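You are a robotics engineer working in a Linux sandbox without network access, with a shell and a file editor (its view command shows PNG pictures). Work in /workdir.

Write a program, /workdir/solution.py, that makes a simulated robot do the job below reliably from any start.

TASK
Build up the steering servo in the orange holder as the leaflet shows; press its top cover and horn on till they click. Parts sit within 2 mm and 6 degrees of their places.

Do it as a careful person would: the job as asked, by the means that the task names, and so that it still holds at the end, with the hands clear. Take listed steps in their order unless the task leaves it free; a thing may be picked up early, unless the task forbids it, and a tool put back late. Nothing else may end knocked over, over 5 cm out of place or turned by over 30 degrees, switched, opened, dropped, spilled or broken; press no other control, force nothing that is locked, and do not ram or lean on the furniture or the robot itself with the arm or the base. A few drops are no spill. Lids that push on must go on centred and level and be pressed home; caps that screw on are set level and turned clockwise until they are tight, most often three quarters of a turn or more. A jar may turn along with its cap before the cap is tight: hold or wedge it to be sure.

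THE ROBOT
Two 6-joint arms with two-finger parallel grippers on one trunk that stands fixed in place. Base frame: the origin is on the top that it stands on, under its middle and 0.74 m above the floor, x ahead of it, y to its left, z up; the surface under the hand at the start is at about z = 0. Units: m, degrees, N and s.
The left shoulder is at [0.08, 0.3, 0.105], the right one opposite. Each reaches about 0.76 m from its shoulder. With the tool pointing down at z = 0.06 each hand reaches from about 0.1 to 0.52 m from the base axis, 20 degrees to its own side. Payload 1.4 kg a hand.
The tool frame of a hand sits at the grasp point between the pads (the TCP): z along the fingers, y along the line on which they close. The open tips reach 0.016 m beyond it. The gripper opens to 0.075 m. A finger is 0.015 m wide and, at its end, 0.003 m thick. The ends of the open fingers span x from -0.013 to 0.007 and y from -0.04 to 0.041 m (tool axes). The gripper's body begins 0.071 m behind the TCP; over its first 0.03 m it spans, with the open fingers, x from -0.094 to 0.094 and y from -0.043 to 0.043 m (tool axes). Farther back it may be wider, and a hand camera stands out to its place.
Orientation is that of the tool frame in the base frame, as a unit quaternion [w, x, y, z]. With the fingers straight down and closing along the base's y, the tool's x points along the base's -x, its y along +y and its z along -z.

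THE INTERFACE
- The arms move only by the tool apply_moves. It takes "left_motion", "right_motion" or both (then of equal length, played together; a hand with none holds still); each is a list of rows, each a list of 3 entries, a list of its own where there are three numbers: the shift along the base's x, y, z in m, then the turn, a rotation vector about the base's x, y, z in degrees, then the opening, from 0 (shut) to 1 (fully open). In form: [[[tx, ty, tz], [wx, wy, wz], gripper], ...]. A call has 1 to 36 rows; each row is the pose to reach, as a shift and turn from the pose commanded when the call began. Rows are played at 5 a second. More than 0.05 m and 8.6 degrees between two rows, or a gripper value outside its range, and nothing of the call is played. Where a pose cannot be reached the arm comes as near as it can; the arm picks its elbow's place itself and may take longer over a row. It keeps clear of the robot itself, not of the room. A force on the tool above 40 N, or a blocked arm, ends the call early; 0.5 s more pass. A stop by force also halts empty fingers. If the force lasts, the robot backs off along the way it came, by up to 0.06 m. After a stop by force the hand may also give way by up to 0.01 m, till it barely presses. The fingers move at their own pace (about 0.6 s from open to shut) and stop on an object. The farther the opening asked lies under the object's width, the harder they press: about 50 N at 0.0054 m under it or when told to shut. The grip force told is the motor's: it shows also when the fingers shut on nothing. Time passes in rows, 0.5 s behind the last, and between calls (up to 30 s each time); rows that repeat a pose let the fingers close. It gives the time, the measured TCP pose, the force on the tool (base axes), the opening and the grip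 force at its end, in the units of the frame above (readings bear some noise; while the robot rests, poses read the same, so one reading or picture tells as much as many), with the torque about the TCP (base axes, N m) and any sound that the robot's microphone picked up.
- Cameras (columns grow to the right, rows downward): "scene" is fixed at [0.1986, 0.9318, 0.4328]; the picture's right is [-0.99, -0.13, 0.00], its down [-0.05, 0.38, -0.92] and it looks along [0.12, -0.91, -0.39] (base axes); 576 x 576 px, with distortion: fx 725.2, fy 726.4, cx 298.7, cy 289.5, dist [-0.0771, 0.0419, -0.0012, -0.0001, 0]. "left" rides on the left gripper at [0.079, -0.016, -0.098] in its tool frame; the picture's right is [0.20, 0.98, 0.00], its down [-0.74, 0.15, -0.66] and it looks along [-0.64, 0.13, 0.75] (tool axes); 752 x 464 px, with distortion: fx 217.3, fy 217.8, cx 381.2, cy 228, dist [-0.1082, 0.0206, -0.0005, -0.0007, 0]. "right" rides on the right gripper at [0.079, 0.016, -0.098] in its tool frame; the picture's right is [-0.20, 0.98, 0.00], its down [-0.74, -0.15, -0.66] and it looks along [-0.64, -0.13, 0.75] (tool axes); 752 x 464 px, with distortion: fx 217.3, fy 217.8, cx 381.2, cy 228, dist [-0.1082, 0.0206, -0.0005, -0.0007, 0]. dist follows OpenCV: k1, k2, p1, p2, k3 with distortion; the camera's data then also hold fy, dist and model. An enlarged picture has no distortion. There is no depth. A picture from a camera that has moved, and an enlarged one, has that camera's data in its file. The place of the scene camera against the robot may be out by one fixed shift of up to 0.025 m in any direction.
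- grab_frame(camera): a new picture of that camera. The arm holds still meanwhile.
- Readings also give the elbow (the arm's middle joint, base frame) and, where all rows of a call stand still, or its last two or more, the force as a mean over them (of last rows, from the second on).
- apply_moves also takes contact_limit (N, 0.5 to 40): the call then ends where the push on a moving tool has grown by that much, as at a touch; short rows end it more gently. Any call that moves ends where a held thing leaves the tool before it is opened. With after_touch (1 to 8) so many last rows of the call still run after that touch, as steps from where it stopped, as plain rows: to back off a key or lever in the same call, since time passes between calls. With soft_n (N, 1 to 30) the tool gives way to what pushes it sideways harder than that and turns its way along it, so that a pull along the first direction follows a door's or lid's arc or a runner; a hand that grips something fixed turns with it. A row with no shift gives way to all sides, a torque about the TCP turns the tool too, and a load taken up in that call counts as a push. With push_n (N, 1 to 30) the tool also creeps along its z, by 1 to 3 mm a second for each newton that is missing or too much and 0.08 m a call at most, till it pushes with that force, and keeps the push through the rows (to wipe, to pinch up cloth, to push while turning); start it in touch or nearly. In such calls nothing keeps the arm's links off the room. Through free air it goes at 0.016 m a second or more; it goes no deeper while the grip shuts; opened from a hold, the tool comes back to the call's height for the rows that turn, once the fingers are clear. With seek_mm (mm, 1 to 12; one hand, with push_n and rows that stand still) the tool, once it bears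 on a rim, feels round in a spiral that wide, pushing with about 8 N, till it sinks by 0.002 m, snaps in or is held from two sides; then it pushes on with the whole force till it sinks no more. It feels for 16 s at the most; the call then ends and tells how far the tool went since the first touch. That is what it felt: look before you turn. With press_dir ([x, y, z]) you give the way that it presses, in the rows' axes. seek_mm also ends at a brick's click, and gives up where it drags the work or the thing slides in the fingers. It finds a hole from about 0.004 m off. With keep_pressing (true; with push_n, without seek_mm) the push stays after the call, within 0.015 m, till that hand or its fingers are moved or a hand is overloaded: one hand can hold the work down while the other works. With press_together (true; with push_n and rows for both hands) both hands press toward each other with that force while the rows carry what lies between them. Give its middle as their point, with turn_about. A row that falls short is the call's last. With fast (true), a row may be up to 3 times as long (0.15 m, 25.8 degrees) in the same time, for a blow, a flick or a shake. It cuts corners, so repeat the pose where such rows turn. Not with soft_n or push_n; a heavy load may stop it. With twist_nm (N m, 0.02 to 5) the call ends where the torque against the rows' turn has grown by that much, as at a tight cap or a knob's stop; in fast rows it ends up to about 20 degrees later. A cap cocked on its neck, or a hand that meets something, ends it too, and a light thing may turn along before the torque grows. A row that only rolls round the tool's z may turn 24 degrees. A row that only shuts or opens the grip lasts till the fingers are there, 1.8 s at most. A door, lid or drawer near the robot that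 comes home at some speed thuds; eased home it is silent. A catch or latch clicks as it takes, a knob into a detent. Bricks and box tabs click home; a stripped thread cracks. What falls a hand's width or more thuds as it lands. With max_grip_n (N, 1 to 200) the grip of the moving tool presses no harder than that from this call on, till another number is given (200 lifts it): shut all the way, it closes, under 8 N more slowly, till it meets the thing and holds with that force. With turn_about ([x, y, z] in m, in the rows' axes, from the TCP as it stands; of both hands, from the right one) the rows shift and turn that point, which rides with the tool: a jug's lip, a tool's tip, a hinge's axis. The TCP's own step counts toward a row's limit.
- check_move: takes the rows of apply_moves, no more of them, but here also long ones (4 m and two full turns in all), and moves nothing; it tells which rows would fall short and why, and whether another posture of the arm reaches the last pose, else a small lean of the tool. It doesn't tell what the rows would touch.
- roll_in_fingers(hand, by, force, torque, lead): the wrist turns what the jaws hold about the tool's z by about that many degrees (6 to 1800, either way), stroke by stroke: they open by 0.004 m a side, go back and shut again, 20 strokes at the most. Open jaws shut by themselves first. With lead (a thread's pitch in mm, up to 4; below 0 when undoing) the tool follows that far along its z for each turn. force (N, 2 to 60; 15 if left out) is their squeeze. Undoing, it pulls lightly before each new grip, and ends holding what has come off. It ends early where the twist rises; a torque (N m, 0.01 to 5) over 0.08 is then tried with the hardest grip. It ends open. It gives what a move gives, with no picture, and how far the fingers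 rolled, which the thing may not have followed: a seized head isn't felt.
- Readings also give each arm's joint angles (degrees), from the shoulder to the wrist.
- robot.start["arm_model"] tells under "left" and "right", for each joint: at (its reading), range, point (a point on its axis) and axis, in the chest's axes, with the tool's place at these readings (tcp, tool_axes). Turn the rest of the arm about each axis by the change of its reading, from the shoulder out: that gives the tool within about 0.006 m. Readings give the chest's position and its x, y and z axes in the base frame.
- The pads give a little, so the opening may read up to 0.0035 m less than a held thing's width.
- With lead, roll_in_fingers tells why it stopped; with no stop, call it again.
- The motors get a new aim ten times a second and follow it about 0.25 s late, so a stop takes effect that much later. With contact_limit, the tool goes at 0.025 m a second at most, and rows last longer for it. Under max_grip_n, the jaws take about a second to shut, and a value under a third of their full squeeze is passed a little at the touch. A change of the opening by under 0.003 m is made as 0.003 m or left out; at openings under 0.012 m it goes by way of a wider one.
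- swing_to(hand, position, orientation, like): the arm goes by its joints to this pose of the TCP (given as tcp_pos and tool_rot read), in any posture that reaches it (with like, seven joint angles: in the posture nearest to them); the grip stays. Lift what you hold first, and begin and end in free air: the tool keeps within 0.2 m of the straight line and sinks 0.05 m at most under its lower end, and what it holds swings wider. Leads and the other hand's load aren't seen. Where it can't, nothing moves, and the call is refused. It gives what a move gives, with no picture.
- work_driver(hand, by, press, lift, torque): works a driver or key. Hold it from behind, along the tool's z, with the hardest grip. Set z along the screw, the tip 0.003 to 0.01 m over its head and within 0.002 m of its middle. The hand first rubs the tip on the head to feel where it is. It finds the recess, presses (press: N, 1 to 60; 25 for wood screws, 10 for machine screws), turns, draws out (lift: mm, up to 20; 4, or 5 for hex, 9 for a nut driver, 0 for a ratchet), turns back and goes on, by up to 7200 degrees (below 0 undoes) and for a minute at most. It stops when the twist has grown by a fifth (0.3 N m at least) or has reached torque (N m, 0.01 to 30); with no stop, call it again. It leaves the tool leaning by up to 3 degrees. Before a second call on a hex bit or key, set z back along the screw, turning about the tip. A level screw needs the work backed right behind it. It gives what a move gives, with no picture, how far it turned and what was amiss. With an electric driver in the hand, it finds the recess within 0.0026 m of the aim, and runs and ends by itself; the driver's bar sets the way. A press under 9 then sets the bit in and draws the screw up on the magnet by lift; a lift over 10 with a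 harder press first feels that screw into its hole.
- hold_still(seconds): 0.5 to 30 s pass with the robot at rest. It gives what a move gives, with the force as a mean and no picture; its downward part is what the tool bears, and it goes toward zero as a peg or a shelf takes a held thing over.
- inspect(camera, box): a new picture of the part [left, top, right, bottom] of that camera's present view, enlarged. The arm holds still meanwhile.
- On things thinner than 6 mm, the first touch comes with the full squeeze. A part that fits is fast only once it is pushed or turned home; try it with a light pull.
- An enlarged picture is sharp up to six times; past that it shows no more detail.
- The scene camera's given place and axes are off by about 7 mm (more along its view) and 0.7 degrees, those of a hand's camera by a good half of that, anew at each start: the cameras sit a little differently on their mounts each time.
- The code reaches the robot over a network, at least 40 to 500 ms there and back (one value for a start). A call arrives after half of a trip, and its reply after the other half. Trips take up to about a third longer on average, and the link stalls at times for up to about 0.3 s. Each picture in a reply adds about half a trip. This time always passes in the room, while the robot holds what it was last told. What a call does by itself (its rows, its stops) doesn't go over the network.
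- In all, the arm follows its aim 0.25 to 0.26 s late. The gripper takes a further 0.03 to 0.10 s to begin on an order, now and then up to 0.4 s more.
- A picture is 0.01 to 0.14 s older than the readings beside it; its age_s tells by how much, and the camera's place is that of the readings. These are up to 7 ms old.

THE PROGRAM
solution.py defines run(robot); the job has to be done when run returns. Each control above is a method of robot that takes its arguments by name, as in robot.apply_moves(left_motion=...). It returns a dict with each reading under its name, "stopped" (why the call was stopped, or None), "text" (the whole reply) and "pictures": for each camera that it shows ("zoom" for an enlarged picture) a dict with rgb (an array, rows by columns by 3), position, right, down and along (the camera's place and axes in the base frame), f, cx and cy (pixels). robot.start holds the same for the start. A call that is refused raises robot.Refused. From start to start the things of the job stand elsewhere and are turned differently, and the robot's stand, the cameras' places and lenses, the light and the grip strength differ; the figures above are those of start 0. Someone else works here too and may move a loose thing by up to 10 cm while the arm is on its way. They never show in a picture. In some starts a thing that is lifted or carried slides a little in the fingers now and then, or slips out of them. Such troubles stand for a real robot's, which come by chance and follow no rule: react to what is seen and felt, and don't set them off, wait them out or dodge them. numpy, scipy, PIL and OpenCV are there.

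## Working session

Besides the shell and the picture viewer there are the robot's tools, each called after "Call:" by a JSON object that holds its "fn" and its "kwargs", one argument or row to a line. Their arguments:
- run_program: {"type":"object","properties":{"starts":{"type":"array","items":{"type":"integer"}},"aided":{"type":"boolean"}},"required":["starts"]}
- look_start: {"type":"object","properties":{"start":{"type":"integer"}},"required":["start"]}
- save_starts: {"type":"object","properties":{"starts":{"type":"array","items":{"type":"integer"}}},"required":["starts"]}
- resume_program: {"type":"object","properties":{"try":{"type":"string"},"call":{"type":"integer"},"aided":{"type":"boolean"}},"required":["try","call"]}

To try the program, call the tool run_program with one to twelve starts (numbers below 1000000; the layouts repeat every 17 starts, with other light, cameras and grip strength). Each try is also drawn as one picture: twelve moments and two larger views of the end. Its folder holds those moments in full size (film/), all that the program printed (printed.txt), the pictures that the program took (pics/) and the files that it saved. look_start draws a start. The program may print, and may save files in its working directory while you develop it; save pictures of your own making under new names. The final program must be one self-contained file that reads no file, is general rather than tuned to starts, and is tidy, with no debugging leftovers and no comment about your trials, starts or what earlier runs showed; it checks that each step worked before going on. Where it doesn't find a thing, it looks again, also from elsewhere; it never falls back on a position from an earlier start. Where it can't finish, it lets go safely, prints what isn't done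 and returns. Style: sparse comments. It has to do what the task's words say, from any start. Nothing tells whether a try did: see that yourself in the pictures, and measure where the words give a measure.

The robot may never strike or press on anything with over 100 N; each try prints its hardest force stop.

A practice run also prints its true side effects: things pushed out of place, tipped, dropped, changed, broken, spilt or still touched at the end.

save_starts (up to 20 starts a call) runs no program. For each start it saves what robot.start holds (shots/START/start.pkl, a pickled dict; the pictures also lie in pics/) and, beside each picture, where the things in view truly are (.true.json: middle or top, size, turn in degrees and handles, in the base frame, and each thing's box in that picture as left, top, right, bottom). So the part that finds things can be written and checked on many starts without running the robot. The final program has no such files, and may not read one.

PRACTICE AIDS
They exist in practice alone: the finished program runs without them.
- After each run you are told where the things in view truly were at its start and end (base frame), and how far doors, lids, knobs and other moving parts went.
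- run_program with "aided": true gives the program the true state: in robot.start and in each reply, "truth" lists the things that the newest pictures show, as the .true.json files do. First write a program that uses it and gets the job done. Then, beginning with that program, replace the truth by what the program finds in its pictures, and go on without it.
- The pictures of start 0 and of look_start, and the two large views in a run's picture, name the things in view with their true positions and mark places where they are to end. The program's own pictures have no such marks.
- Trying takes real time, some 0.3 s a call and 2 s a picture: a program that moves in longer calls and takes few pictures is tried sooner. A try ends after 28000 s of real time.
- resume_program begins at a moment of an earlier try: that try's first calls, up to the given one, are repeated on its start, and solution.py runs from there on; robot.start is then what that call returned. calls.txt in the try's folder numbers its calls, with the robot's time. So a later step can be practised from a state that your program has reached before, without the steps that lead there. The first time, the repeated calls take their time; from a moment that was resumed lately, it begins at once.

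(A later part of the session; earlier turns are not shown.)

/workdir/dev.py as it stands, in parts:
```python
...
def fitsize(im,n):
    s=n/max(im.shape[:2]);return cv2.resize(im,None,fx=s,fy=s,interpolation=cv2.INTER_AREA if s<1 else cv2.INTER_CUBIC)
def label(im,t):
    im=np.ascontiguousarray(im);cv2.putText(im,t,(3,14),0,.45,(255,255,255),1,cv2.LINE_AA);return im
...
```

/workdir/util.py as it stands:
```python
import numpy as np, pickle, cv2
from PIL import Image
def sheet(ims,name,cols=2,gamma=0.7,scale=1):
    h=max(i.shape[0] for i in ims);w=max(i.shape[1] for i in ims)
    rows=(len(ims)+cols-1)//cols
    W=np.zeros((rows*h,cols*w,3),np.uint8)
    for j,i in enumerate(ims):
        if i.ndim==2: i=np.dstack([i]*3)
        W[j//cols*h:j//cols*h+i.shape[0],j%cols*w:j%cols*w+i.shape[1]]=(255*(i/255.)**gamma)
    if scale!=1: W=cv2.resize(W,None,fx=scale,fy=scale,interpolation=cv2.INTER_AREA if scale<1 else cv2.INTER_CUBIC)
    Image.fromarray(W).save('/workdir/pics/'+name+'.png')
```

Call:
{"fn": "run_program", "kwargs": {
  "starts": [111,128,145,123,149,141,108,109,97,121]
}}

```text
start 111: the program ran to its end; ended at 546 s after 399 calls; force stops 0; side effects: none; picture: runs/049_start111/film.png
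truly, at the start (base frame, m): servo case middle [0.201, 0.176, 0.03], turned -179.0 degrees; servo gear middle [0.502, 0.33, 0.024], turned -154.0 degrees; servo gear middle [0.596, 0.375, 0.025], turned -154.0 degrees; servo gear middle [0.618, 0.328, 0.025], turned -154.0 degrees; output gear middle [0.549, 0.352, 0.034], turned -154.0 degrees; ball bearing middle [0.571, 0.305, 0.023], turned -154.0 degrees; dust seal middle [0.525, 0.283, 0.022], turned -154.0 degrees; servo top cover middle [0.254, -0.1, 0.015], turned 72.0 degrees; servo horn middle [0.35, 0.073, 0.006], turned 66.0 degrees; notebook middle [0.262, -0.368, 0.007], turned -143.0 degrees; leaflet middle [0.635, 0.088, 0.133], turned -132.0 degrees
truly, at the end (base frame, m): servo case middle [0.389, 0.17, 0.036], turned -135.0 degrees; servo gear middle [0.39, 0.171, 0.048], turned -26.0 degrees; servo gear middle [0.378, 0.158, 0.053], turned -150.0 degrees; servo gear middle [0.39, 0.17, 0.058], turned -114.0 degrees; output gear middle [0.378, 0.159, 0.071], turned 75.0 degrees; ball bearing middle [0.379, 0.158, 0.067], turned -114.0 degrees; dust seal middle [0.378, 0.158, 0.075], turned -33.0 degrees; servo top cover middle [0.389, 0.17, 0.059], turned -136.0 degrees; servo horn middle [0.378, 0.159, 0.082], turned -135.0 degrees; notebook middle [0.262, -0.368, 0.007], turned -143.0 degrees; peg block middle [0.56, 0.329, 0.013], turned -154.0 degrees
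The servo is built.

start 128: the program ran to its end; ended at 525 s after 458 calls; force stops 0; side effects: none; picture: runs/049_start128/film.png
truly, at the start (base frame, m): servo case middle [0.201, 0.176, 0.03], turned -179.0 degrees; servo gear middle [0.502, 0.33, 0.024], turned -154.0 degrees; servo gear middle [0.596, 0.375, 0.025], turned -154.0 degrees; servo gear middle [0.618, 0.328, 0.025], turned -154.0 degrees; output gear middle [0.549, 0.352, 0.034], turned -154.0 degrees; ball bearing middle [0.571, 0.305, 0.023], turned -154.0 degrees; dust seal middle [0.525, 0.283, 0.022], turned -154.0 degrees; servo top cover middle [0.254, -0.1, 0.015], turned 72.0 degrees; servo horn middle [0.35, 0.073, 0.006], turned 66.0 degrees; notebook middle [0.262, -0.368, 0.007], turned -143.0 degrees; leaflet middle [0.635, 0.088, 0.133], turned -132.0 degrees
truly, at the end (base frame, m): servo case middle [0.389, 0.17, 0.036], turned -135.0 degrees; servo gear middle [0.39, 0.171, 0.048], turned 143.0 degrees; servo gear middle [0.378, 0.159, 0.053], turned -148.0 degrees; servo gear middle [0.39, 0.171, 0.058], turned -128.0 degrees; output gear middle [0.378, 0.159, 0.071], turned 78.0 degrees; ball bearing middle [0.378, 0.159, 0.067], turned -111.0 degrees; dust seal middle [0.378, 0.159, 0.075], turned -17.0 degrees; servo top cover middle [0.389, 0.17, 0.059], turned -135.0 degrees; servo horn middle [0.378, 0.159, 0.082], turned 45.0 degrees; notebook middle [0.262, -0.368, 0.007], turned -143.0 degrees; peg block middle [0.56, 0.329, 0.013], turned -154.0 degrees
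The servo is built.

start 145: the program ran to its end; ended at 930 s after 1058 calls; force stops 0; side effects: none; picture: runs/049_start145/film.png
truly, at the start (base frame, m): servo case middle [0.201, 0.176, 0.03], turned -179.0 degrees; servo gear middle [0.502, 0.33, 0.024], turned -154.0 degrees; servo gear middle [0.596, 0.375, 0.025], turned -154.0 degrees; servo gear middle [0.618, 0.328, 0.025], turned -154.0 degrees; output gear middle [0.549, 0.352, 0.034], turned -154.0 degrees; ball bearing middle [0.571, 0.305, 0.023], turned -154.0 degrees; dust seal middle [0.525, 0.283, 0.022], turned -154.0 degrees; servo top cover middle [0.254, -0.1, 0.015], turned 72.0 degrees; servo horn middle [0.35, 0.073, 0.006], turned 66.0 degrees; notebook middle [0.262, -0.368, 0.007], turned -143.0 degrees; leaflet middle [0.635, 0.088, 0.133], turned -132.0 degrees
truly, at the end (base frame, m): servo case middle [0.389, 0.169, 0.036], turned -135.0 degrees; output gear middle [0.378, 0.158, 0.071], turned -117.0 degrees; servo top cover middle [0.389, 0.169, 0.059], turned -135.0 degrees; servo horn middle [0.378, 0.158, 0.082], turned 45.0 degrees; notebook middle [0.262, -0.368, 0.007], turned -143.0 degrees; peg block middle [0.56, 0.329, 0.013], turned -154.0 degrees
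the dust seal slipped out of the fingers
cannot find the dust seal
the dust seal is not where it was
cannot find the dust seal
cannot find the dust seal
cannot find the dust seal
The servo is built.

start 123: the program ran to its end; ended at 455 s after 389 calls; force stops 0; side effects: none; picture: runs/049_start123/film.png
truly, at the start (base frame, m): servo case middle [0.207, 0.192, 0.03], turned 15.0 degrees; servo gear middle [0.458, 0.299, 0.024], turned -144.0 degrees; servo gear middle [0.542, 0.36, 0.025], turned -144.0 degrees; servo gear middle [0.573, 0.318, 0.025], turned -144.0 degrees; output gear middle [0.5, 0.33, 0.034], turned -144.0 degrees; ball bearing middle [0.531, 0.288, 0.023], turned -144.0 degrees; dust seal middle [0.489, 0.257, 0.022], turned -144.0 degrees; servo top cover middle [0.172, -0.079, 0.015], turned 51.0 degrees; servo horn middle [0.298, 0.036, 0.006], turned 21.0 degrees; peg block middle [0.515, 0.309, 0.013], turned -144.0 degrees; notebook middle [0.226, -0.403, 0.007], turned -143.0 degrees; leaflet middle [0.543, 0.045, 0.133], turned -126.0 degrees
truly, at the end (base frame, m): servo case middle [0.354, 0.134, 0.036], turned -135.0 degrees; servo gear middle [0.354, 0.134, 0.048], turned 141.0 degrees; servo gear middle [0.342, 0.122, 0.053], turned 90.0 degrees; servo gear middle [0.354, 0.134, 0.058], turned 95.0 degrees; output gear middle [0.342, 0.122, 0.071], turned 152.0 degrees; ball bearing middle [0.342, 0.122, 0.067], turned -100.0 degrees; dust seal middle [0.342, 0.122, 0.075], turned -8.0 degrees; servo top cover middle [0.354, 0.134, 0.059], turned -136.0 degrees; servo horn middle [0.342, 0.122, 0.082], turned 90.0 degrees; notebook middle [0.226, -0.403, 0.007], turned -143.0 degrees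; peg block middle [0.515, 0.309, 0.013], turned -144.0 degrees; leaflet middle [0.543, 0.045, 0.133], turned -126.0 degrees
The servo is built.

start 149: the program ran to its end; ended at 647 s after 383 calls; force stops 0; side effects: none; picture: runs/049_start149/film.png
truly, at the start (base frame, m): servo case middle [0.176, 0.18, 0.03], turned -169.0 degrees; servo gear middle [0.488, 0.318, 0.024], turned -125.0 degrees; servo gear middle [0.547, 0.404, 0.025], turned -125.0 degrees; servo gear middle [0.59, 0.374, 0.025], turned -125.0 degrees; output gear middle [0.517, 0.361, 0.034], turned -125.0 degrees; ball bearing middle [0.56, 0.331, 0.023], turned -125.0 degrees; dust seal middle [0.53, 0.289, 0.022], turned -125.0 degrees; servo top cover middle [0.509, 0.156, 0.015], turned 63.0 degrees; servo horn middle [0.199, -0.004, 0.006], turned -51.0 degrees; notebook middle [0.262, -0.368, 0.007], turned -143.0 degrees; leaflet middle [0.555, -0.034, 0.133], turned -141.0 degrees
truly, at the end (base frame, m): servo case middle [0.389, 0.169, 0.036], turned -135.0 degrees; servo gear middle [0.39, 0.17, 0.048], turned 113.0 degrees; servo gear middle [0.378, 0.158, 0.053], turned 103.0 degrees; servo gear middle [0.39, 0.17, 0.058], turned 108.0 degrees; output gear middle [0.378, 0.158, 0.071], turned 18.0 degrees; ball bearing middle [0.378, 0.158, 0.067], turned 111.0 degrees; dust seal middle [0.378, 0.158, 0.075], turned 8.0 degrees; servo top cover middle [0.389, 0.169, 0.059], turned -135.0 degrees; servo horn middle [0.378, 0.158, 0.082], turned -91.0 degrees; notebook middle [0.262, -0.368, 0.007], turned -143.0 degrees; peg block middle [0.539, 0.346, 0.013], turned -125.0 degrees
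the case is not where it was
The servo is built.

start 141: the program ran to its end; ended at 505 s after 378 calls; force stops 0; side effects: none; picture: runs/049_start141/film.png
truly, at the start (base frame, m): servo case middle [0.271, 0.162, 0.03], turned -113.0 degrees; servo gear middle [0.487, 0.25, 0.024], turned -132.0 degrees; servo gear middle [0.557, 0.327, 0.025], turned -132.0 degrees; servo gear middle [0.595, 0.292, 0.025], turned -132.0 degrees; output gear middle [0.522, 0.289, 0.034], turned -132.0 degrees; ball bearing middle [0.56, 0.254, 0.023], turned -132.0 degrees; dust seal middle [0.525, 0.215, 0.022], turned -132.0 degrees; servo top cover middle [0.171, -0.094, 0.015], turned 84.0 degrees; servo horn middle [0.275, 0.046, 0.006], turned 101.0 degrees; notebook middle [0.262, -0.368, 0.007], turned -143.0 degrees; peg block middle [0.541, 0.271, 0.013], turned -132.0 degrees; leaflet middle [0.465, -0.055, 0.133], turned -132.0 degrees
truly, at the end (base frame, m): servo case middle [0.39, 0.17, 0.036], turned -135.0 degrees; servo gear middle [0.39, 0.171, 0.048], turned 160.0 degrees; servo gear middle [0.378, 0.159, 0.053], turned 108.0 degrees; servo gear middle [0.39, 0.171, 0.058], turned -86.0 degrees; output gear middle [0.378, 0.158, 0.071], turned -11.0 degrees; ball bearing middle [0.378, 0.158, 0.067], turned 113.0 degrees; dust seal middle [0.378, 0.158, 0.075], turned 91.0 degrees; servo top cover middle [0.39, 0.17, 0.059], turned -136.0 degrees; servo horn middle [0.378, 0.158, 0.082], turned -46.0 degrees; notebook middle [0.262, -0.368, 0.007], turned -143.0 degrees; peg block middle [0.541, 0.271, 0.013], turned -132.0 degrees; leaflet middle [0.465, -0.055, 0.133], turned -132.0 degrees
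The servo is built.

start 108: the program ran to its end; ended at 706 s after 619 calls; force stops 0; side effects: none; picture: runs/049_start108/film.png
truly, at the start (base frame, m): servo case middle [0.129, -0.008, 0.03], turned -47.0 degrees; servo gear middle [0.523, 0.288, 0.024], turned -99.0 degrees; servo gear middle [0.539, 0.391, 0.025], turned -99.0 degrees; servo gear middle [0.591, 0.383, 0.025], turned -99.0 degrees; output gear middle [0.531, 0.34, 0.034], turned -99.0 degrees; ball bearing middle [0.583, 0.332, 0.023], turned -99.0 degrees; dust seal middle [0.575, 0.28, 0.022], turned -99.0 degrees; servo top cover middle [0.418, 0.073, 0.015], turned 28.0 degrees; servo horn middle [0.273, -0.001, 0.006], turned 103.0 degrees; notebook middle [0.262, -0.368, 0.007], turned -143.0 degrees; leaflet middle [0.501, -0.047, 0.133], turned -134.0 degrees
truly, at the end (base frame, m): servo case middle [0.389, 0.169, 0.036], turned -135.0 degrees; output gear middle [0.378, 0.158, 0.071], turned 17.0 degrees; dust seal middle [0.378, 0.158, 0.075], turned -74.0 degrees; servo top cover middle [0.389, 0.169, 0.059], turned -135.0 degrees; servo horn middle [0.378, 0.158, 0.082], turned 0.0 degrees; notebook middle [0.262, -0.368, 0.007], turned -143.0 degrees; peg block middle [0.557, 0.336, 0.013], turned -99.0 degrees; leaflet middle [0.501, -0.047, 0.133], turned -134.0 degrees
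the dust seal does not go home
the dust seal slipped out of the fingers
the fingers missed the dust seal
The servo is built.

start 109: the program ran to its end; ended at 504 s after 409 calls; force stops 0; side effects: none; picture: runs/049_start109/film.png
truly, at the start (base frame, m): servo case middle [0.125, 0.073, 0.03], turned -23.0 degrees; servo gear middle [0.417, 0.356, 0.024], turned -155.0 degrees; servo gear middle [0.511, 0.4, 0.025], turned -155.0 degrees; servo gear middle [0.534, 0.353, 0.025], turned -155.0 degrees; output gear middle [0.464, 0.378, 0.034], turned -155.0 degrees; ball bearing middle [0.486, 0.331, 0.023], turned -155.0 degrees; dust seal middle [0.439, 0.309, 0.022], turned -155.0 degrees; servo top cover middle [0.285, 0.264, 0.015], turned 10.0 degrees; servo horn middle [0.283, 0.143, 0.006], turned -164.0 degrees; peg block middle [0.475, 0.355, 0.013], turned -155.0 degrees; notebook middle [0.226, -0.403, 0.007], turned -143.0 degrees; leaflet middle [0.5, 0.014, 0.133], turned -117.0 degrees
truly, at the end (base frame, m): servo case middle [0.353, 0.134, 0.036], turned -135.0 degrees; servo gear middle [0.354, 0.135, 0.048], turned -73.0 degrees; servo gear middle [0.342, 0.123, 0.053], turned 58.0 degrees; servo gear middle [0.353, 0.135, 0.058], turned 86.0 degrees; output gear middle [0.341, 0.123, 0.071], turned 171.0 degrees; ball bearing middle [0.342, 0.123, 0.067], turned -23.0 degrees; dust seal middle [0.341, 0.123, 0.075], turned 57.0 degrees; servo top cover middle [0.353, 0.134, 0.059], turned -135.0 degrees; servo horn middle [0.341, 0.123, 0.082], turned 135.0 degrees; notebook middle [0.226, -0.403, 0.007], turned -143.0 degrees; peg block middle [0.475, 0.355, 0.013], turned -155.0 degrees; leaflet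 middle [0.5, 0.014, 0.133], turned -117.0 degrees
the black gear slipped out of the fingers
The servo is built.

start 97: the program ran to its end; ended at 601 s after 353 calls; force stops 0; side effects: none; picture: runs/049_start97/film.png
truly, at the start (base frame, m): servo case middle [0.17, 0.169, 0.03], turned 114.0 degrees; servo gear middle [0.416, 0.184, 0.024], turned -109.0 degrees; servo gear middle [0.45, 0.282, 0.025], turned -109.0 degrees; servo gear middle [0.5, 0.265, 0.025], turned -109.0 degrees; output gear middle [0.433, 0.233, 0.034], turned -109.0 degrees; ball bearing middle [0.483, 0.216, 0.023], turned -109.0 degrees; dust seal middle [0.466, 0.167, 0.022], turned -109.0 degrees; servo top cover middle [0.209, -0.01, 0.015], turned -173.0 degrees; servo horn middle [0.395, 0.058, 0.006], turned -177.0 degrees; peg block middle [0.458, 0.224, 0.013], turned -109.0 degrees; notebook middle [0.191, -0.438, 0.007], turned -143.0 degrees; leaflet middle [0.501, -0.1, 0.133], turned -132.0 degrees
truly, at the end (base frame, m): servo case middle [0.319, 0.099, 0.036], turned -135.0 degrees; servo gear middle [0.319, 0.1, 0.048], turned 163.0 degrees; servo gear middle [0.308, 0.088, 0.053], turned 147.0 degrees; servo gear middle [0.319, 0.1, 0.058], turned 119.0 degrees; output gear middle [0.307, 0.087, 0.071], turned 126.0 degrees; ball bearing middle [0.307, 0.088, 0.067], turned 128.0 degrees; dust seal middle [0.307, 0.088, 0.075], turned 113.0 degrees; servo top cover middle [0.319, 0.099, 0.059], turned -134.0 degrees; servo horn middle [0.307, 0.087, 0.082], turned 90.0 degrees; notebook middle [0.191, -0.438, 0.007], turned -143.0 degrees; peg block middle [0.458, 0.224, 0.013], turned -109.0 degrees; leaflet middle [0.501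, -0.1, 0.133], turned -132.0 degrees
The servo is built.

start 121: the program ran to its end; ended at 556 s after 375 calls; force stops 0; side effects: none; picture: runs/049_start121/film.png
truly, at the start (base frame, m): servo case middle [0.416, -0.355, 0.03], turned -92.0 degrees; servo gear middle [0.13, -0.004, 0.024], turned -125.0 degrees; servo gear middle [0.19, 0.081, 0.025], turned -125.0 degrees; servo gear middle [0.233, 0.051, 0.025], turned -125.0 degrees; output gear middle [0.16, 0.039, 0.034], turned -125.0 degrees; ball bearing middle [0.202, 0.008, 0.023], turned -125.0 degrees; dust seal middle [0.172, -0.034, 0.022], turned -125.0 degrees; servo top cover middle [0.26, -0.313, 0.015], turned 149.0 degrees; servo horn middle [0.331, -0.232, 0.006], turned -75.0 degrees; parts bin middle [0.605, 0.315, 0.063], turned -86.0 degrees; leaflet middle [0.579, -0.127, 0.133], turned -81.0 degrees; peg block middle [0.181, 0.024, 0.013], turned -125.0 degrees; thumb nut middle [0.32, 0.665, 0.006], turned -90.0 degrees; notebook middle [0.595, -0.625, 0.007], turned -98.0 degrees; thumb nut middle [0.27, 0.665, 0.006], turned -90.0 degrees; white body shell middle [0.605, 0.671, 0.043], turned 90.0 degrees
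truly, at the end (base frame, m): servo case middle [0.305, -0.155, 0.036], turned -90.0 degrees; output gear middle [0.305, -0.171, 0.071], turned 28.0 degrees; dust seal middle [0.305, -0.17, 0.075], turned 80.0 degrees; servo top cover middle [0.305, -0.155, 0.059], turned -90.0 degrees; servo horn middle [0.305, -0.171, 0.082], turned -45.0 degrees; thumb nut middle [0.27, 0.665, 0.006], turned -90.0 degrees; peg block middle [0.181, 0.024, 0.013], turned -125.0 degrees; thumb nut middle [0.32, 0.665, 0.006], turned -90.0 degrees; finned controller middle [0.205, 0.695, 0.011], turned -90.0 degrees; motor heat sink middle [0.12, 0.695, 0.025], turned -90.0 degrees; parts bin middle [0.605, 0.315, 0.063], turned -86.0 degrees; leaflet middle [0.579, -0.127, 0.133], turned -81.0 degrees
The servo is built.
```

```bash
cd /workdir; cat chk.py; ls runs/049_start145/pics | wc -l;  ls runs/049_start145/pics | grep png | tail -130 | tr '\n' ' '
```

```text
from dev import *
ims=[]
def pic(f,t,n=250):
    im=np.array(Image.open(f).convert('RGB'));return label(fitsize((255*(im/255.)**.7).astype(np.uint8),n),t+' '+f.split('/')[-1][:3])
for s in (78,80,81,83,85,89,96,99):
    d=f'045_start{s}';fs=sorted(glob.glob(f'runs/{d}/pics/*_zoom.png'));st=[]
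    for f in fs:
        im=cv2.imread(f);h,sa,v=cv2.split(cv2.cvtColor(cv2.resize(im,None,fx=.25,fy=.25),cv2.COLOR_BGR2HSV))
        j=json.load(open(f[:-4]+'.json'))
        st.append(((((h<6)|(h>172))&(sa>130)&(v>40)).mean(),((h>15)&(h<30)&(sa>110)&(v>40)).mean(),j['f'],*j['position']))
    st=np.array(st)
    a=[i for i in range(len(fs)-1) if st[i,0]>.015 and st[i,2]>1150 and norm(st[i+1,3:]-st[i,3:])>.04]
    print(s,[fs[i][-12:-9] for i in a])
    ims+=[pic(fs[i],str(s)) for i in (a[:6]+a[-1:]*6)[:6]]
sheet(ims,'a',6,1)
fs=sorted(glob.glob('runs/045_start81/pics/*.png'))
fs=[f for f in fs if 258<=int(f.split('/')[-1][:3])<=300]
sheet([pic(f,'81') for f in fs[:24]],'b',6,1)
1516
832_zoom.png 833_zoom.png 836_zoom.png 837_zoom.png 839_zoom.png 840_zoom.png 842_zoom.png 843_zoom.png 845_zoom.png 846_zoom.png 848_zoom.png 849_zoom.png 851_zoom.png 852_zoom.png 854_zoom.png 855_zoom.png 857_zoom.png 858_zoom.png 859_left.png 860_zoom.png 861_zoom.png 862_zoom.png 863_zoom.png 864_zoom.png 865_zoom.png 866_zoom.png 867_zoom.png 869_zoom.png 870_zoom.png 871_zoom.png 872_zoom.png 873_zoom.png 874_zoom.png 875_zoom.png 876_zoom.png 877_zoom.png 878_zoom.png 879_zoom.png 880_zoom.png 881_zoom.png 882_zoom.png 883_zoom.png 884_zoom.png 885_zoom.png 886_zoom.png 887_zoom.png 888_zoom.png 889_zoom.png 890_zoom.png 892_zoom.png 893_zoom.png 895_zoom.png 896_zoom.png 898_zoom.png 899_zoom.png 901_zoom.png 902_zoom.png 904_zoom.png 905_zoom.png 907_zoom.png 908_zoom.png 911_zoom.png 912_zoom.png 914_left.png 916_left.png 918_left.png 920_left.png 922_left.png 925_right.png 927_right.png 929_right.png 931_right.png 933_right.png 936_zoom.png 937_zoom.png 938_left.png 939_zoom.png 940_zoom.png 941_zoom.png 942_zoom.png 943_zoom.png 944_zoom.png 945_zoom.png 946_zoom.png 947_zoom.png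 948_zoom.png 949_zoom.png 950_zoom.png 951_zoom.png 952_zoom.png 955_zoom.png 956_zoom.png 957_left.png 958_zoom.png 959_zoom.png 960_zoom.png 961_zoom.png 962_zoom.png 963_zoom.png 964_zoom.png 965_zoom.png 966_zoom.png 967_zoom.png 968_zoom.png 969_zoom.png 970_zoom.png 971_zoom.png 972_zoom.png 973_zoom.png 974_zoom.png 975_zoom.png 976_zoom.png 977_zoom.png 978_zoom.png 979_zoom.png 980_zoom.png 981_zoom.png 982_zoom.png 983_zoom.png 984_zoom.png 985_zoom.png 986_zoom.png 988_zoom.png 989_zoom.png 991_zoom.png 992_zoom.png 994_zoom.png 995_zoom.png 997_zoom.png 998_zoom.png 
```

View /workdir/runs/049_start145/film.png

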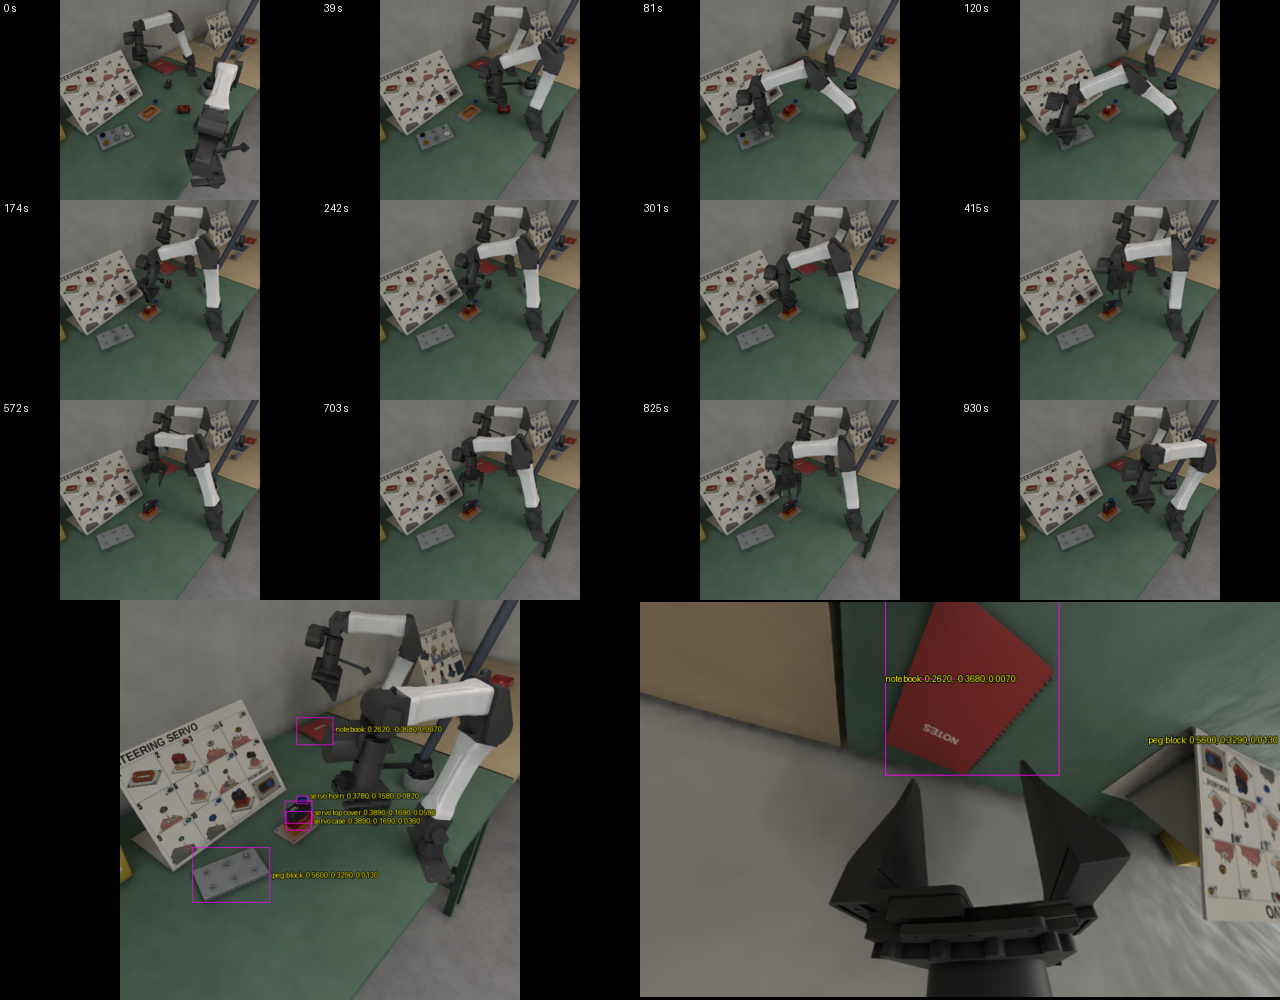

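```bash
cd /workdir && cat > k1.py <<'EOF'
from dev import *
def pic(f,t,n=250):
    im=np.array(Image.open(f).convert('RGB'));return label(fitsize((255*(im/255.)**.7).astype(np.uint8),n),t+' '+f.split('/')[-1][:4])
d=sys.argv[1];fs=sorted(glob.glob(f'runs/{d}/pics/*.png'),key=lambda f:int(f.split('/')[-1].split('_')[0]))
N=lambda f:int(f.split('/')[-1].split('_')[0])
a,b,st=map(int,sys.argv[2:5])
sel=[f for f in fs if a<=N(f)<=b][::st][:36]
sheet([pic(f,'') for f in sel],sys.argv[5],6,1)
EOF
grep -n "def sheet" -A12 dev.py; ls runs/049_start145/pics | grep png | awk -F_ '$1>=998{print}' | sort -n | tr '\n' ' '; python3 k1.py 049_start145 1000 1200 1 a;  python3 k1.py 049_start145 300 420 2 b
```

```text
998_zoom.png 1000_zoom.png 1001_zoom.png 1003_zoom.png 1004_zoom.png 1007_zoom.png 1008_zoom.png 1010_zoom.png 1011_zoom.png 1012_left.png 1013_zoom.png 1014_zoom.png 1015_zoom.png 1016_zoom.png 1017_zoom.png 1018_zoom.png 1019_zoom.png 1020_zoom.png 1021_zoom.png 1022_zoom.png 1023_zoom.png 1024_zoom.png 1025_zoom.png 1026_zoom.png 1027_zoom.png 1028_zoom.png 1029_zoom.png 1030_zoom.png 1031_zoom.png 1032_zoom.png 1033_zoom.png 1034_zoom.png 1035_zoom.png 1036_zoom.png 1037_zoom.png 1038_zoom.png 1039_zoom.png 1040_zoom.png 1041_zoom.png 1042_zoom.png 1044_zoom.png 1045_zoom.png 1047_zoom.png 1048_zoom.png 1050_left.png 1052_left.png 1054_left.png 1056_left.png 1058_left.png 1061_right.png 1063_right.png 1065_right.png 1068_right.png 1070_right.png 1073_zoom.png 1074_zoom.png 1076_zoom.png 1078_zoom.png 1080_zoom.png 1082_zoom.png 1087_zoom.png 1088_zoom.png 1089_zoom.png 1091_zoom.png 1093_zoom.png 1095_zoom.png 1097_zoom.png Traceback (most recent call last):
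  File "/workdir/k1.py", line 4, in <module>
    d=sys.argv[1];fs=sorted(glob.glob(f'runs/{d}/pics/*.png'),key=lambda f:int(f.split('/')[-1].split('_')[0]))
      ^^^
NameError: name 'sys' is not defined. Did you forget to import 'sys'?
Traceback (most recent call last):
  File "/workdir/k1.py", line 4, in <module>
    d=sys.argv[1];fs=sorted(glob.glob(f'runs/{d}/pics/*.png'),key=lambda f:int(f.split('/')[-1].split('_')[0]))
      ^^^
NameError: name 'sys' is not defined. Did you forget to import 'sys'?
```

```bash
cd /workdir && sed -i 's/^from dev import \*/from dev import *\nimport sys/' k1.py; grep -n "def sheet" -A10 *.py | head -14; python3 k1.py 049_start145 1044 1200 1 a;  python3 k1.py 049_start145 270 420 2 b; ls -t pics | head -3
```

```text
util.py:3:def sheet(ims,name,cols=2,gamma=0.7,scale=1):
util.py-4-    h=max(i.shape[0] for i in ims);w=max(i.shape[1] for i in ims)
util.py-5-    rows=(len(ims)+cols-1)//cols
util.py-6-    W=np.zeros((rows*h,cols*w,3),np.uint8)
util.py-7-    for j,i in enumerate(ims):
util.py-8-        if i.ndim==2: i=np.dstack([i]*3)
util.py-9-        W[j//cols*h:j//cols*h+i.shape[0],j%cols*w:j%cols*w+i.shape[1]]=(255*(i/255.)**gamma)
util.py-10-    if scale!=1: W=cv2.resize(W,None,fx=scale,fy=scale,interpolation=cv2.INTER_AREA if scale<1 else cv2.INTER_CUBIC)
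util.py-11-    Image.fromarray(W).save('/workdir/pics/'+name+'.png')
b.png
a.png
f111.png
```

View /workdir/pics/a.png

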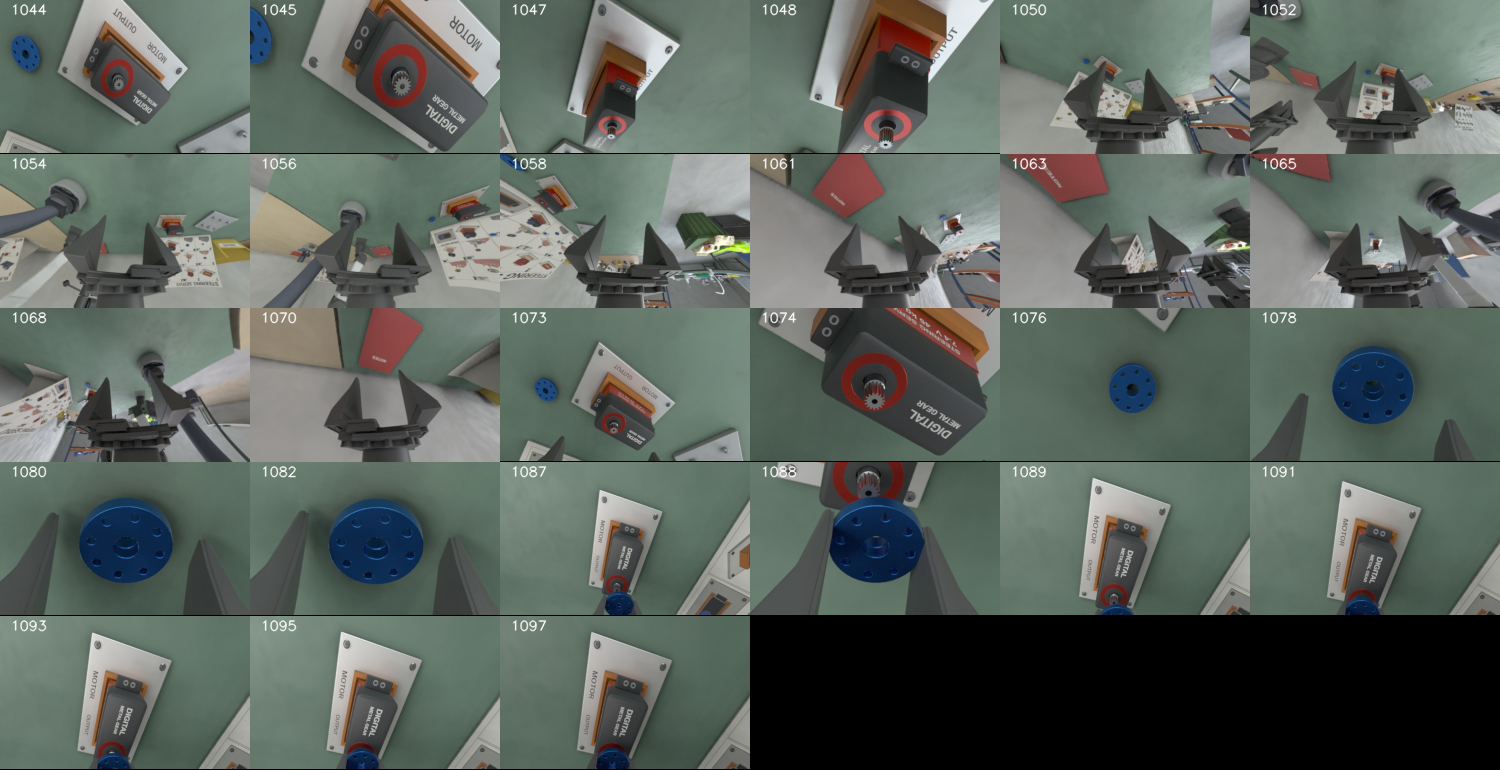

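View /workdir/pics/b.png

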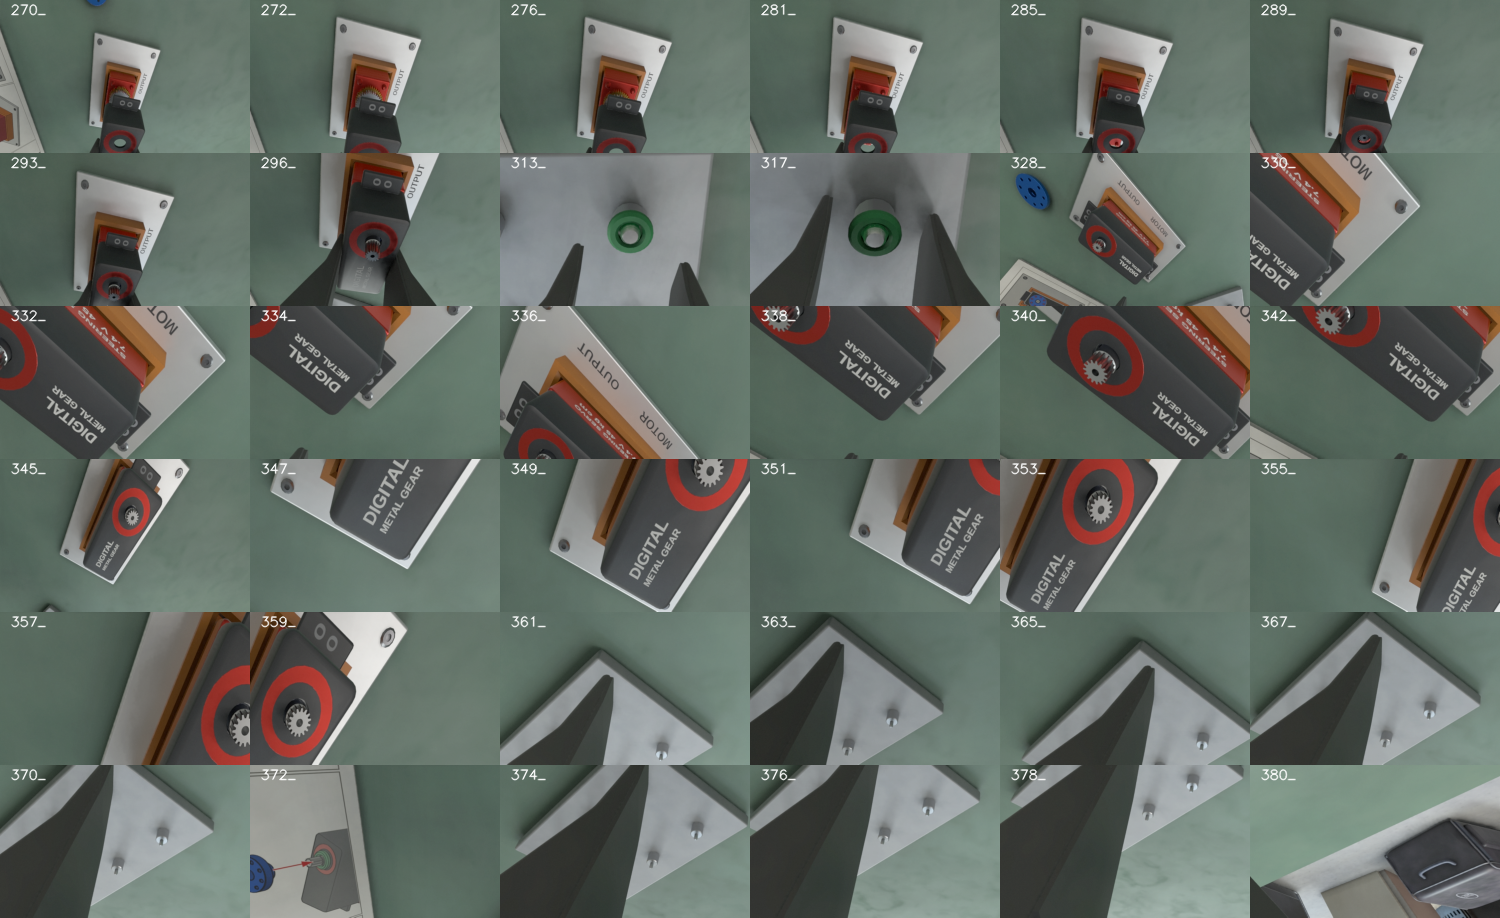

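```bash
cd /workdir && sed -n 100,260p src/d_parts.py; ls runs/049_start145/pics | grep png | awk -F_ '$1>=310 && $1<=335{print}' | sort -n | tr '\n' ' '; sed -n 278,305p runs/049_start145/calls.txt | tr '\n' ';'
```

```text
def make_leaflet():
    def face(xs, heights):
        return np.array([(x, -93 + 151 * h, 265 * h) for x in xs for h in heights])

    along = range(-200, 201, 25)
    paint = [(face(along, (0.025, 0.05)), 'pale'), (face((-203, -70, 70, 203), np.linspace(0.05, 0.95, 7)), 'pale'),
             (face(along[::2], (0.04, 0.1, 0.2, 0.35)), 'other'),
             (grid(along, (-104, -116), [0]), 'mat'), (grid((-240, -222, 222, 240), (-95, -75), [0]), 'mat')]
    return Thing('leaflet', [], [np.r_[face((-210, 210), (0, 1)), grid((-210, 210), [100], [0])]], paint)


def make_mast():
    mast = Thing('mast', [], [drum(55, 0, 45), np.r_[ring(45, 45), ring(25, 150)], drum(25, 0, 900)])
    mast.pose = np.eye(4)
    return mast


def make_pedestal(base):
    pedestal = Thing('pedestal', [], [box(60, 120, 0, 32), drum(56, 0, 172)])
    pedestal.pose = flat(*base)
    return pedestal


def case_model(sunk):
    """The case's outlines, less what lies under the height sunk."""
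    pins = [Piece(np.r_[drum(r, DECK, DECK + 21 - 0.8 * r, x), ring(0.8 * r, DECK + 21 - 0.35 * r, x), ring(0.4 * r, DECK + 21, x)],
                  NOT_RED, 'pins', weight=0.3, above=DECK + 7) for r, x in ((1.55, MIDDLE_PIN), (2.05, OUTPUT_PIN))]
    studs = [Piece(drum(2.6, DECK, DECK + 2.5, x, y)) for x in (-28.5, 28.5) for y in (-11, 11)]
    return [*pins, Piece(drum(3.6, DECK, DECK + 5, -15.6)), Piece(ring(7.24, DECK, -15.6), NOT_RED, 'motor', face=1), *studs,
            Piece(box(32.95, 15.92, 12.5, DECK, 1.6, 1.6, 0.3), RED, 'body', glossy=True, above=sunk),
            Piece(box(32.95, 15.92, 0, 12.5, 1.6, 0.3, 1.6), (-0.5, 0, -1), 'foot', glossy=True, above=sunk)]


def make_case():
    paint = [(grid((-29, -6, 8, 29), (-12, 12), [DECK]), 'red'), (grid((-25, 0, 25), [0], [15]), 'other'),
             (np.r_[grid((-42, 42), (-10, 10), [20]), grid((-20, 20), (-27, 27), [20])], 'mat')]
    return Part('case', case_model(-1), [box(33, 16, 0, DECK), box(10.5, 2, DECK, 59.5, x=8)], paint, [('red', (0, 0, 28), 62)],
                across=32, height=27, force=40, seat=(0, 0), mouth=RIM - FLOOR, rough=case_model(-1), rests=(0, 90, 180, 270))


def make_cover():
    grey = (-0.3, 4, -3)
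    top = [Piece(ring(4.66, 28.85, OUTPUT_PIN), LIGHT, 'bore', either=True, face=1, weight=0.5),
           Piece(ring(8.94, 28.8, OUTPUT_PIN), NOT_RED, 'inner', face=1, weight=0.4),
           Piece(drum(12.94, 28.7, 29.1, OUTPUT_PIN), (0, 2, 0), 'outer', face=1)]
    body = Piece(box(33, 15.8, 0, 28.7, 4, 2.1), grey, 'body', weight=0.7)
    model = [*top, *[Piece(box(5, 13, 2, 9, x=x)) for x in (-37.5, 37.5)], body]
    rough = [*top, body, *[Piece(box(4.5, 12, 4, 7, x=x), grey, 'lugs') for x in (-37.5, 37.5)],
             Piece(rect(31, 14, 0, 2), DARK, 'mouth', face=-1, weight=0.7)]
    paint = [(ring(11, 29, OUTPUT_PIN, n=10), 'red'), (grid((-29, -15, 0), (-12, 12), [27]), 'dark'), (grid((-25, 0), [0], [8]), 'other')]
    return Part('top cover', model, [box(33, 16, 0, 29), box(42, 12, 4, 7)], paint, [('red', (OUTPUT_PIN, 0, 29), 22)],
                across=32, height=17, force=45, seat=(0, DECK), mouth=DECK + 40.5, rough=rough, rests=(0, 90, 180, 270), clicks=True)


def make_gear(name, colour, cue, cogs, radius, thick, tall, bore, hub, **fitting):
    shaft = tall > 2 * radius
    hole = Piece(ring(bore, tall), LIGHT, 'bore', either=True, face=1, weight=2)
    model = [hole, Piece(drum(hub, thick, tall)), Piece(teeth(cogs, radius + 0.5, thick), LIGHT, 'teeth', either=True, face=1, loop=True)]
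    faces = [Piece(ring(radius + 0.4, z), LIGHT, 'face', either=True, face=face, weight=0.5) for z, face in ((thick, 1), (0, -1))]
    rough = [hole, Piece(drum(4 if shaft else hub, thick, tall), LIGHT, 'hub', either=True, weight=1 if shaft else 0.5), faces[0],
             Piece(drum(radius + 0.8, 0, thick), cue, 'disc', either=shaft), faces[1],
             Piece(ring(2.1 if shaft else bore, 0), DARK, 'bore', face=-1, weight=2)]
    paint = [(ring(8, thick, n=10), colour), (ring(18, 0, n=10), 'mat')]
    return Part(name, model, [drum(radius + 1.1, 0, thick), drum(hub, thick, tall)], paint, [(colour, (0, 0, thick), 23)],
                across=2 * radius, height=thick / 2, force=20, mouth=DECK + 21, rough=rough, rests=(0, 110 if shaft else 180),
                leeway=15, period=360 / cogs, **fitting)


def make_ring(name, model, thick, colour, patch, **fitting):
    """A ring that is the same either way up."""
    rough = model + [p.but(P=p.P * [1, 1, 0], face=-1) for p in model if p.face]
    paint = [(ring(6, thick - 1, n=8), colour), (ring(20, 0, n=10), 'mat')]
    return Part(name, model, [drum(8, 0, thick)], paint, [(colour, (0, 0, thick - 1), patch)], across=16, mouth=DECK + 40.5,
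                rough=rough, rests=(0, 90), leeway=180, period=0, **fitting)


def make_horn():
    bore, disc = Piece(ring(3.75, 11), DARK, 'bore', face=1), Piece(drum(14, 6.15, 11), (0, -1, -1.5), 'disc')
    holes = [Piece(ring(1.22, 11, x, y, 16), DARK, 'holes', face=1) for x, y, _ in ring(10.58, 0, n=8)]
    rough = [Piece(ring(3.75, 11), LIGHT, 'bore', either=True, face=1, weight=1.5), disc,
             Piece(drum(7, 0, 6), LIGHT, 'hub', either=True, weight=0.5), Piece(ring(3.9, 0), DARK, 'bore', face=-1, weight=1.5)]
    paint = [(ring(7, 11, n=8), 'blue'), (ring(20, 0, n=10), 'mat')]
    return Part('horn', [bore, *holes, disc], [drum(14, 6, 11), drum(7, 0, 6)], paint, [('blue', (0, 0, 9), 28)], across=28, height=8,
                force=40, seat=(OUTPUT_PIN, DECK + 33), mouth=DECK + 40.5, rough=rough, rests=(0, 180), period=45, clicks=True)


def make_parts():
    """All parts, in the leaflet's order."""
    bearing = [Piece(ring(5.29, 5), (0, 2, 2), 'inner', face=1), Piece(ring(6.77, 5), (0, -2, -2), 'outer', face=1),
               Piece(np.r_[drum(8, 0.6, 4.4), ring(7.5, 5)], LIGHT, 'race', either=True, weight=0.4)]
    seal = [Piece(ring(5.24, 4), LIGHT, 'lip', either=True, face=1, weight=0.4),
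            Piece(np.r_[drum(8, 1.3, 2.85), ring(6.6, 0), ring(6.9, 4)], NOT_RED, 'rim')]
    return [
        make_case(),
        make_gear('white gear', 'pale', (1, 1, 0), 39, 11, 4, 9, 1.72, 5.6, peg=(52, -26), seat=(MIDDLE_PIN, DECK)),
        make_gear('brass gear', 'brass', (0, 2, 2), 41, 11.5, 4, 9.2, 2.17, 5.6, peg=(-52, -26), seat=(OUTPUT_PIN, DECK + 4.5)),
        make_gear('black gear', 'dark', (-1, 1, -1), 41, 11.5, 4, 10.1, 1.68, 6.1, peg=(-52, 26), seat=(MIDDLE_PIN, DECK + 9)),
        make_gear('output gear', 'grey', (1, 3, -1.5), 39, 11, 5, 27, 1.08, 5.2, peg=(0, -26), seat=(OUTPUT_PIN, DECK + 13.5)),
        make_ring('ball bearing', bearing, 5, 'other', 17, height=2.5, force=20, peg=(0, 26), seat=(OUTPUT_PIN, DECK + 21.2)),
        make_cover(),
        make_ring('dust seal', seal, 4, 'green', 13, height=1.2, force=12, peg=(52, 26), seat=(OUTPUT_PIN, DECK + 29), give=3),
        make_horn()]


class View:
    """A wide picture from a hand."""

    def __init__(self, arm):
        self.arm, self.q, self.shot = arm, arm.joints(arm.read), arm.snap()
        self.colours = self.shot.colours()

    @property
    def camera(self):
        return self.arm.true(self.q) @ self.arm.mount

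    def patches(self, thing):
        """Spots where a patch of the right colour and size lies, each with the patch's place on the thing."""
        camera = self.camera
        for colour, mark, size in thing.marks:
            _, _, stats, middles = cv2.connectedComponentsWithStats(np.uint8(self.colours[colour] > 0.9))
            for area, uv in zip(stats[1:, cv2.CC_STAT_AREA], middles[1:]):
                if area >= 8:
                    p, across, down = self.shot.ground(camera, uv + [[0, 0], [1, 0], [0, 1]], mark[2])
                    slant = (camera[2, 3] - p[2]) / norm(camera[:3, 3] - p)
                    if slant > 0.35 and 0.45 < np.sqrt(area * norm(np.cross(across - p, down - p)) * slant ** 0.5) / size < 1.35:
                        yield p, np.array(mark, float)

    def guesses(self, thing):
        """Likely poses of a thing, the best first."""
        near, yaws = grid(range(-12, 13, 3), range(-12, 13, 3), [0]), np.arange(0, thing.period if thing.period > 90 else 1, 4)
        found = [agreement([self], thing, p + near, yaws, mark) for p, mark in self.patches(thing)]
        return [T for score, T in sorted(found, key=lambda f: -f[0]) if score > 0.72]

    def cover(self, spots, P):
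        """For each spot, the share of these points round it at which something hides the mat."""
        return (sample(self.colours['other'], self.shot.project(inv(self.camera), spots[:, None] + P)) > 0.9).mean(1)


def agreement(views, thing, spots, yaws, mark=(0, 0, 0)):
    """The pose, of all these spots and yaws, at which the thing's colours agree best with the views."""
    turns, score = np.array([rot([0, 0, a]).T for a in yaws]), np.zeros((len(spots), len(yaws)))
    for view, (P, colour), k in itertools.product(views, thing.paint, range(0, len(spots), 100)):
        uv = view.shot.project(inv(view.camera), spots[k:k + 100, None, None] + (P - mark) @ turns)
        score[k:k + 100] += sample(view.colours[colour], uv).mean(-1) / len(thing.paint) / len(views)
    i, j = np.unravel_index(cv2.blur(score, (3, 1)).argmax(), score.shape)
    return score[i, j], flat(*spots[i], yaws[j]) @ frame(None, -np.array(mark))


Finding = collections.namedtuple('Finding', 'merit quality place pose')


def recognise(part, looks, p, reach):
    """The pose near p, of all in which a part may lie, that fits these pictures and their cameras best."""
    attitudes, findings = part.attitudes(), []
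    slid = [slide(shot, [inv(camera) @ frame(R, p - R @ part.middle) for R, _ in attitudes], part.rough, reach * part.detail, 20)
            for shot, camera in looks]
    scores = [sum(s[i][0] for s in slid) * (1 + 0.15 * rests) for i, (_, rests) in enumerate(attitudes)]
    for i in np.argsort(scores)[-12:]:
        R, rests = attitudes[i]
        slant = 8 if not rests else 1 if abs(R[2, 2]) > 0.99 else 4
311_zoom.png 313_zoom.png 315_zoom.png 317_zoom.png 319_zoom.png 328_zoom.png 329_left.png 330_zoom.png 331_zoom.png 332_zoom.png 333_zoom.png 334_zoom.png 335_zoom.png 278 321.2 s inspect;279 322.7 s apply_moves;280 322.8 s inspect;281 323.9 s apply_moves;282 323.9 s inspect;283 325.0 s apply_moves;284 325.1 s inspect;285 327.6 s apply_moves;286 329.2 s apply_moves;287 330.7 s apply_moves;288 334.5 s apply_moves;289 336.1 s apply_moves;290 337.5 s apply_moves;291 339.0 s apply_moves;292 339.1 s inspect;293 339.5 s grab_frame;294 339.7 s inspect;295 340.0 s inspect;296 340.3 s inspect;297 340.6 s inspect;298 340.9 s inspect;299 341.2 s inspect;300 341.5 s inspect;301 341.8 s inspect;302 342.1 s inspect;303 342.5 s inspect;304 342.8 s inspect;305 343.1 s inspect;
```

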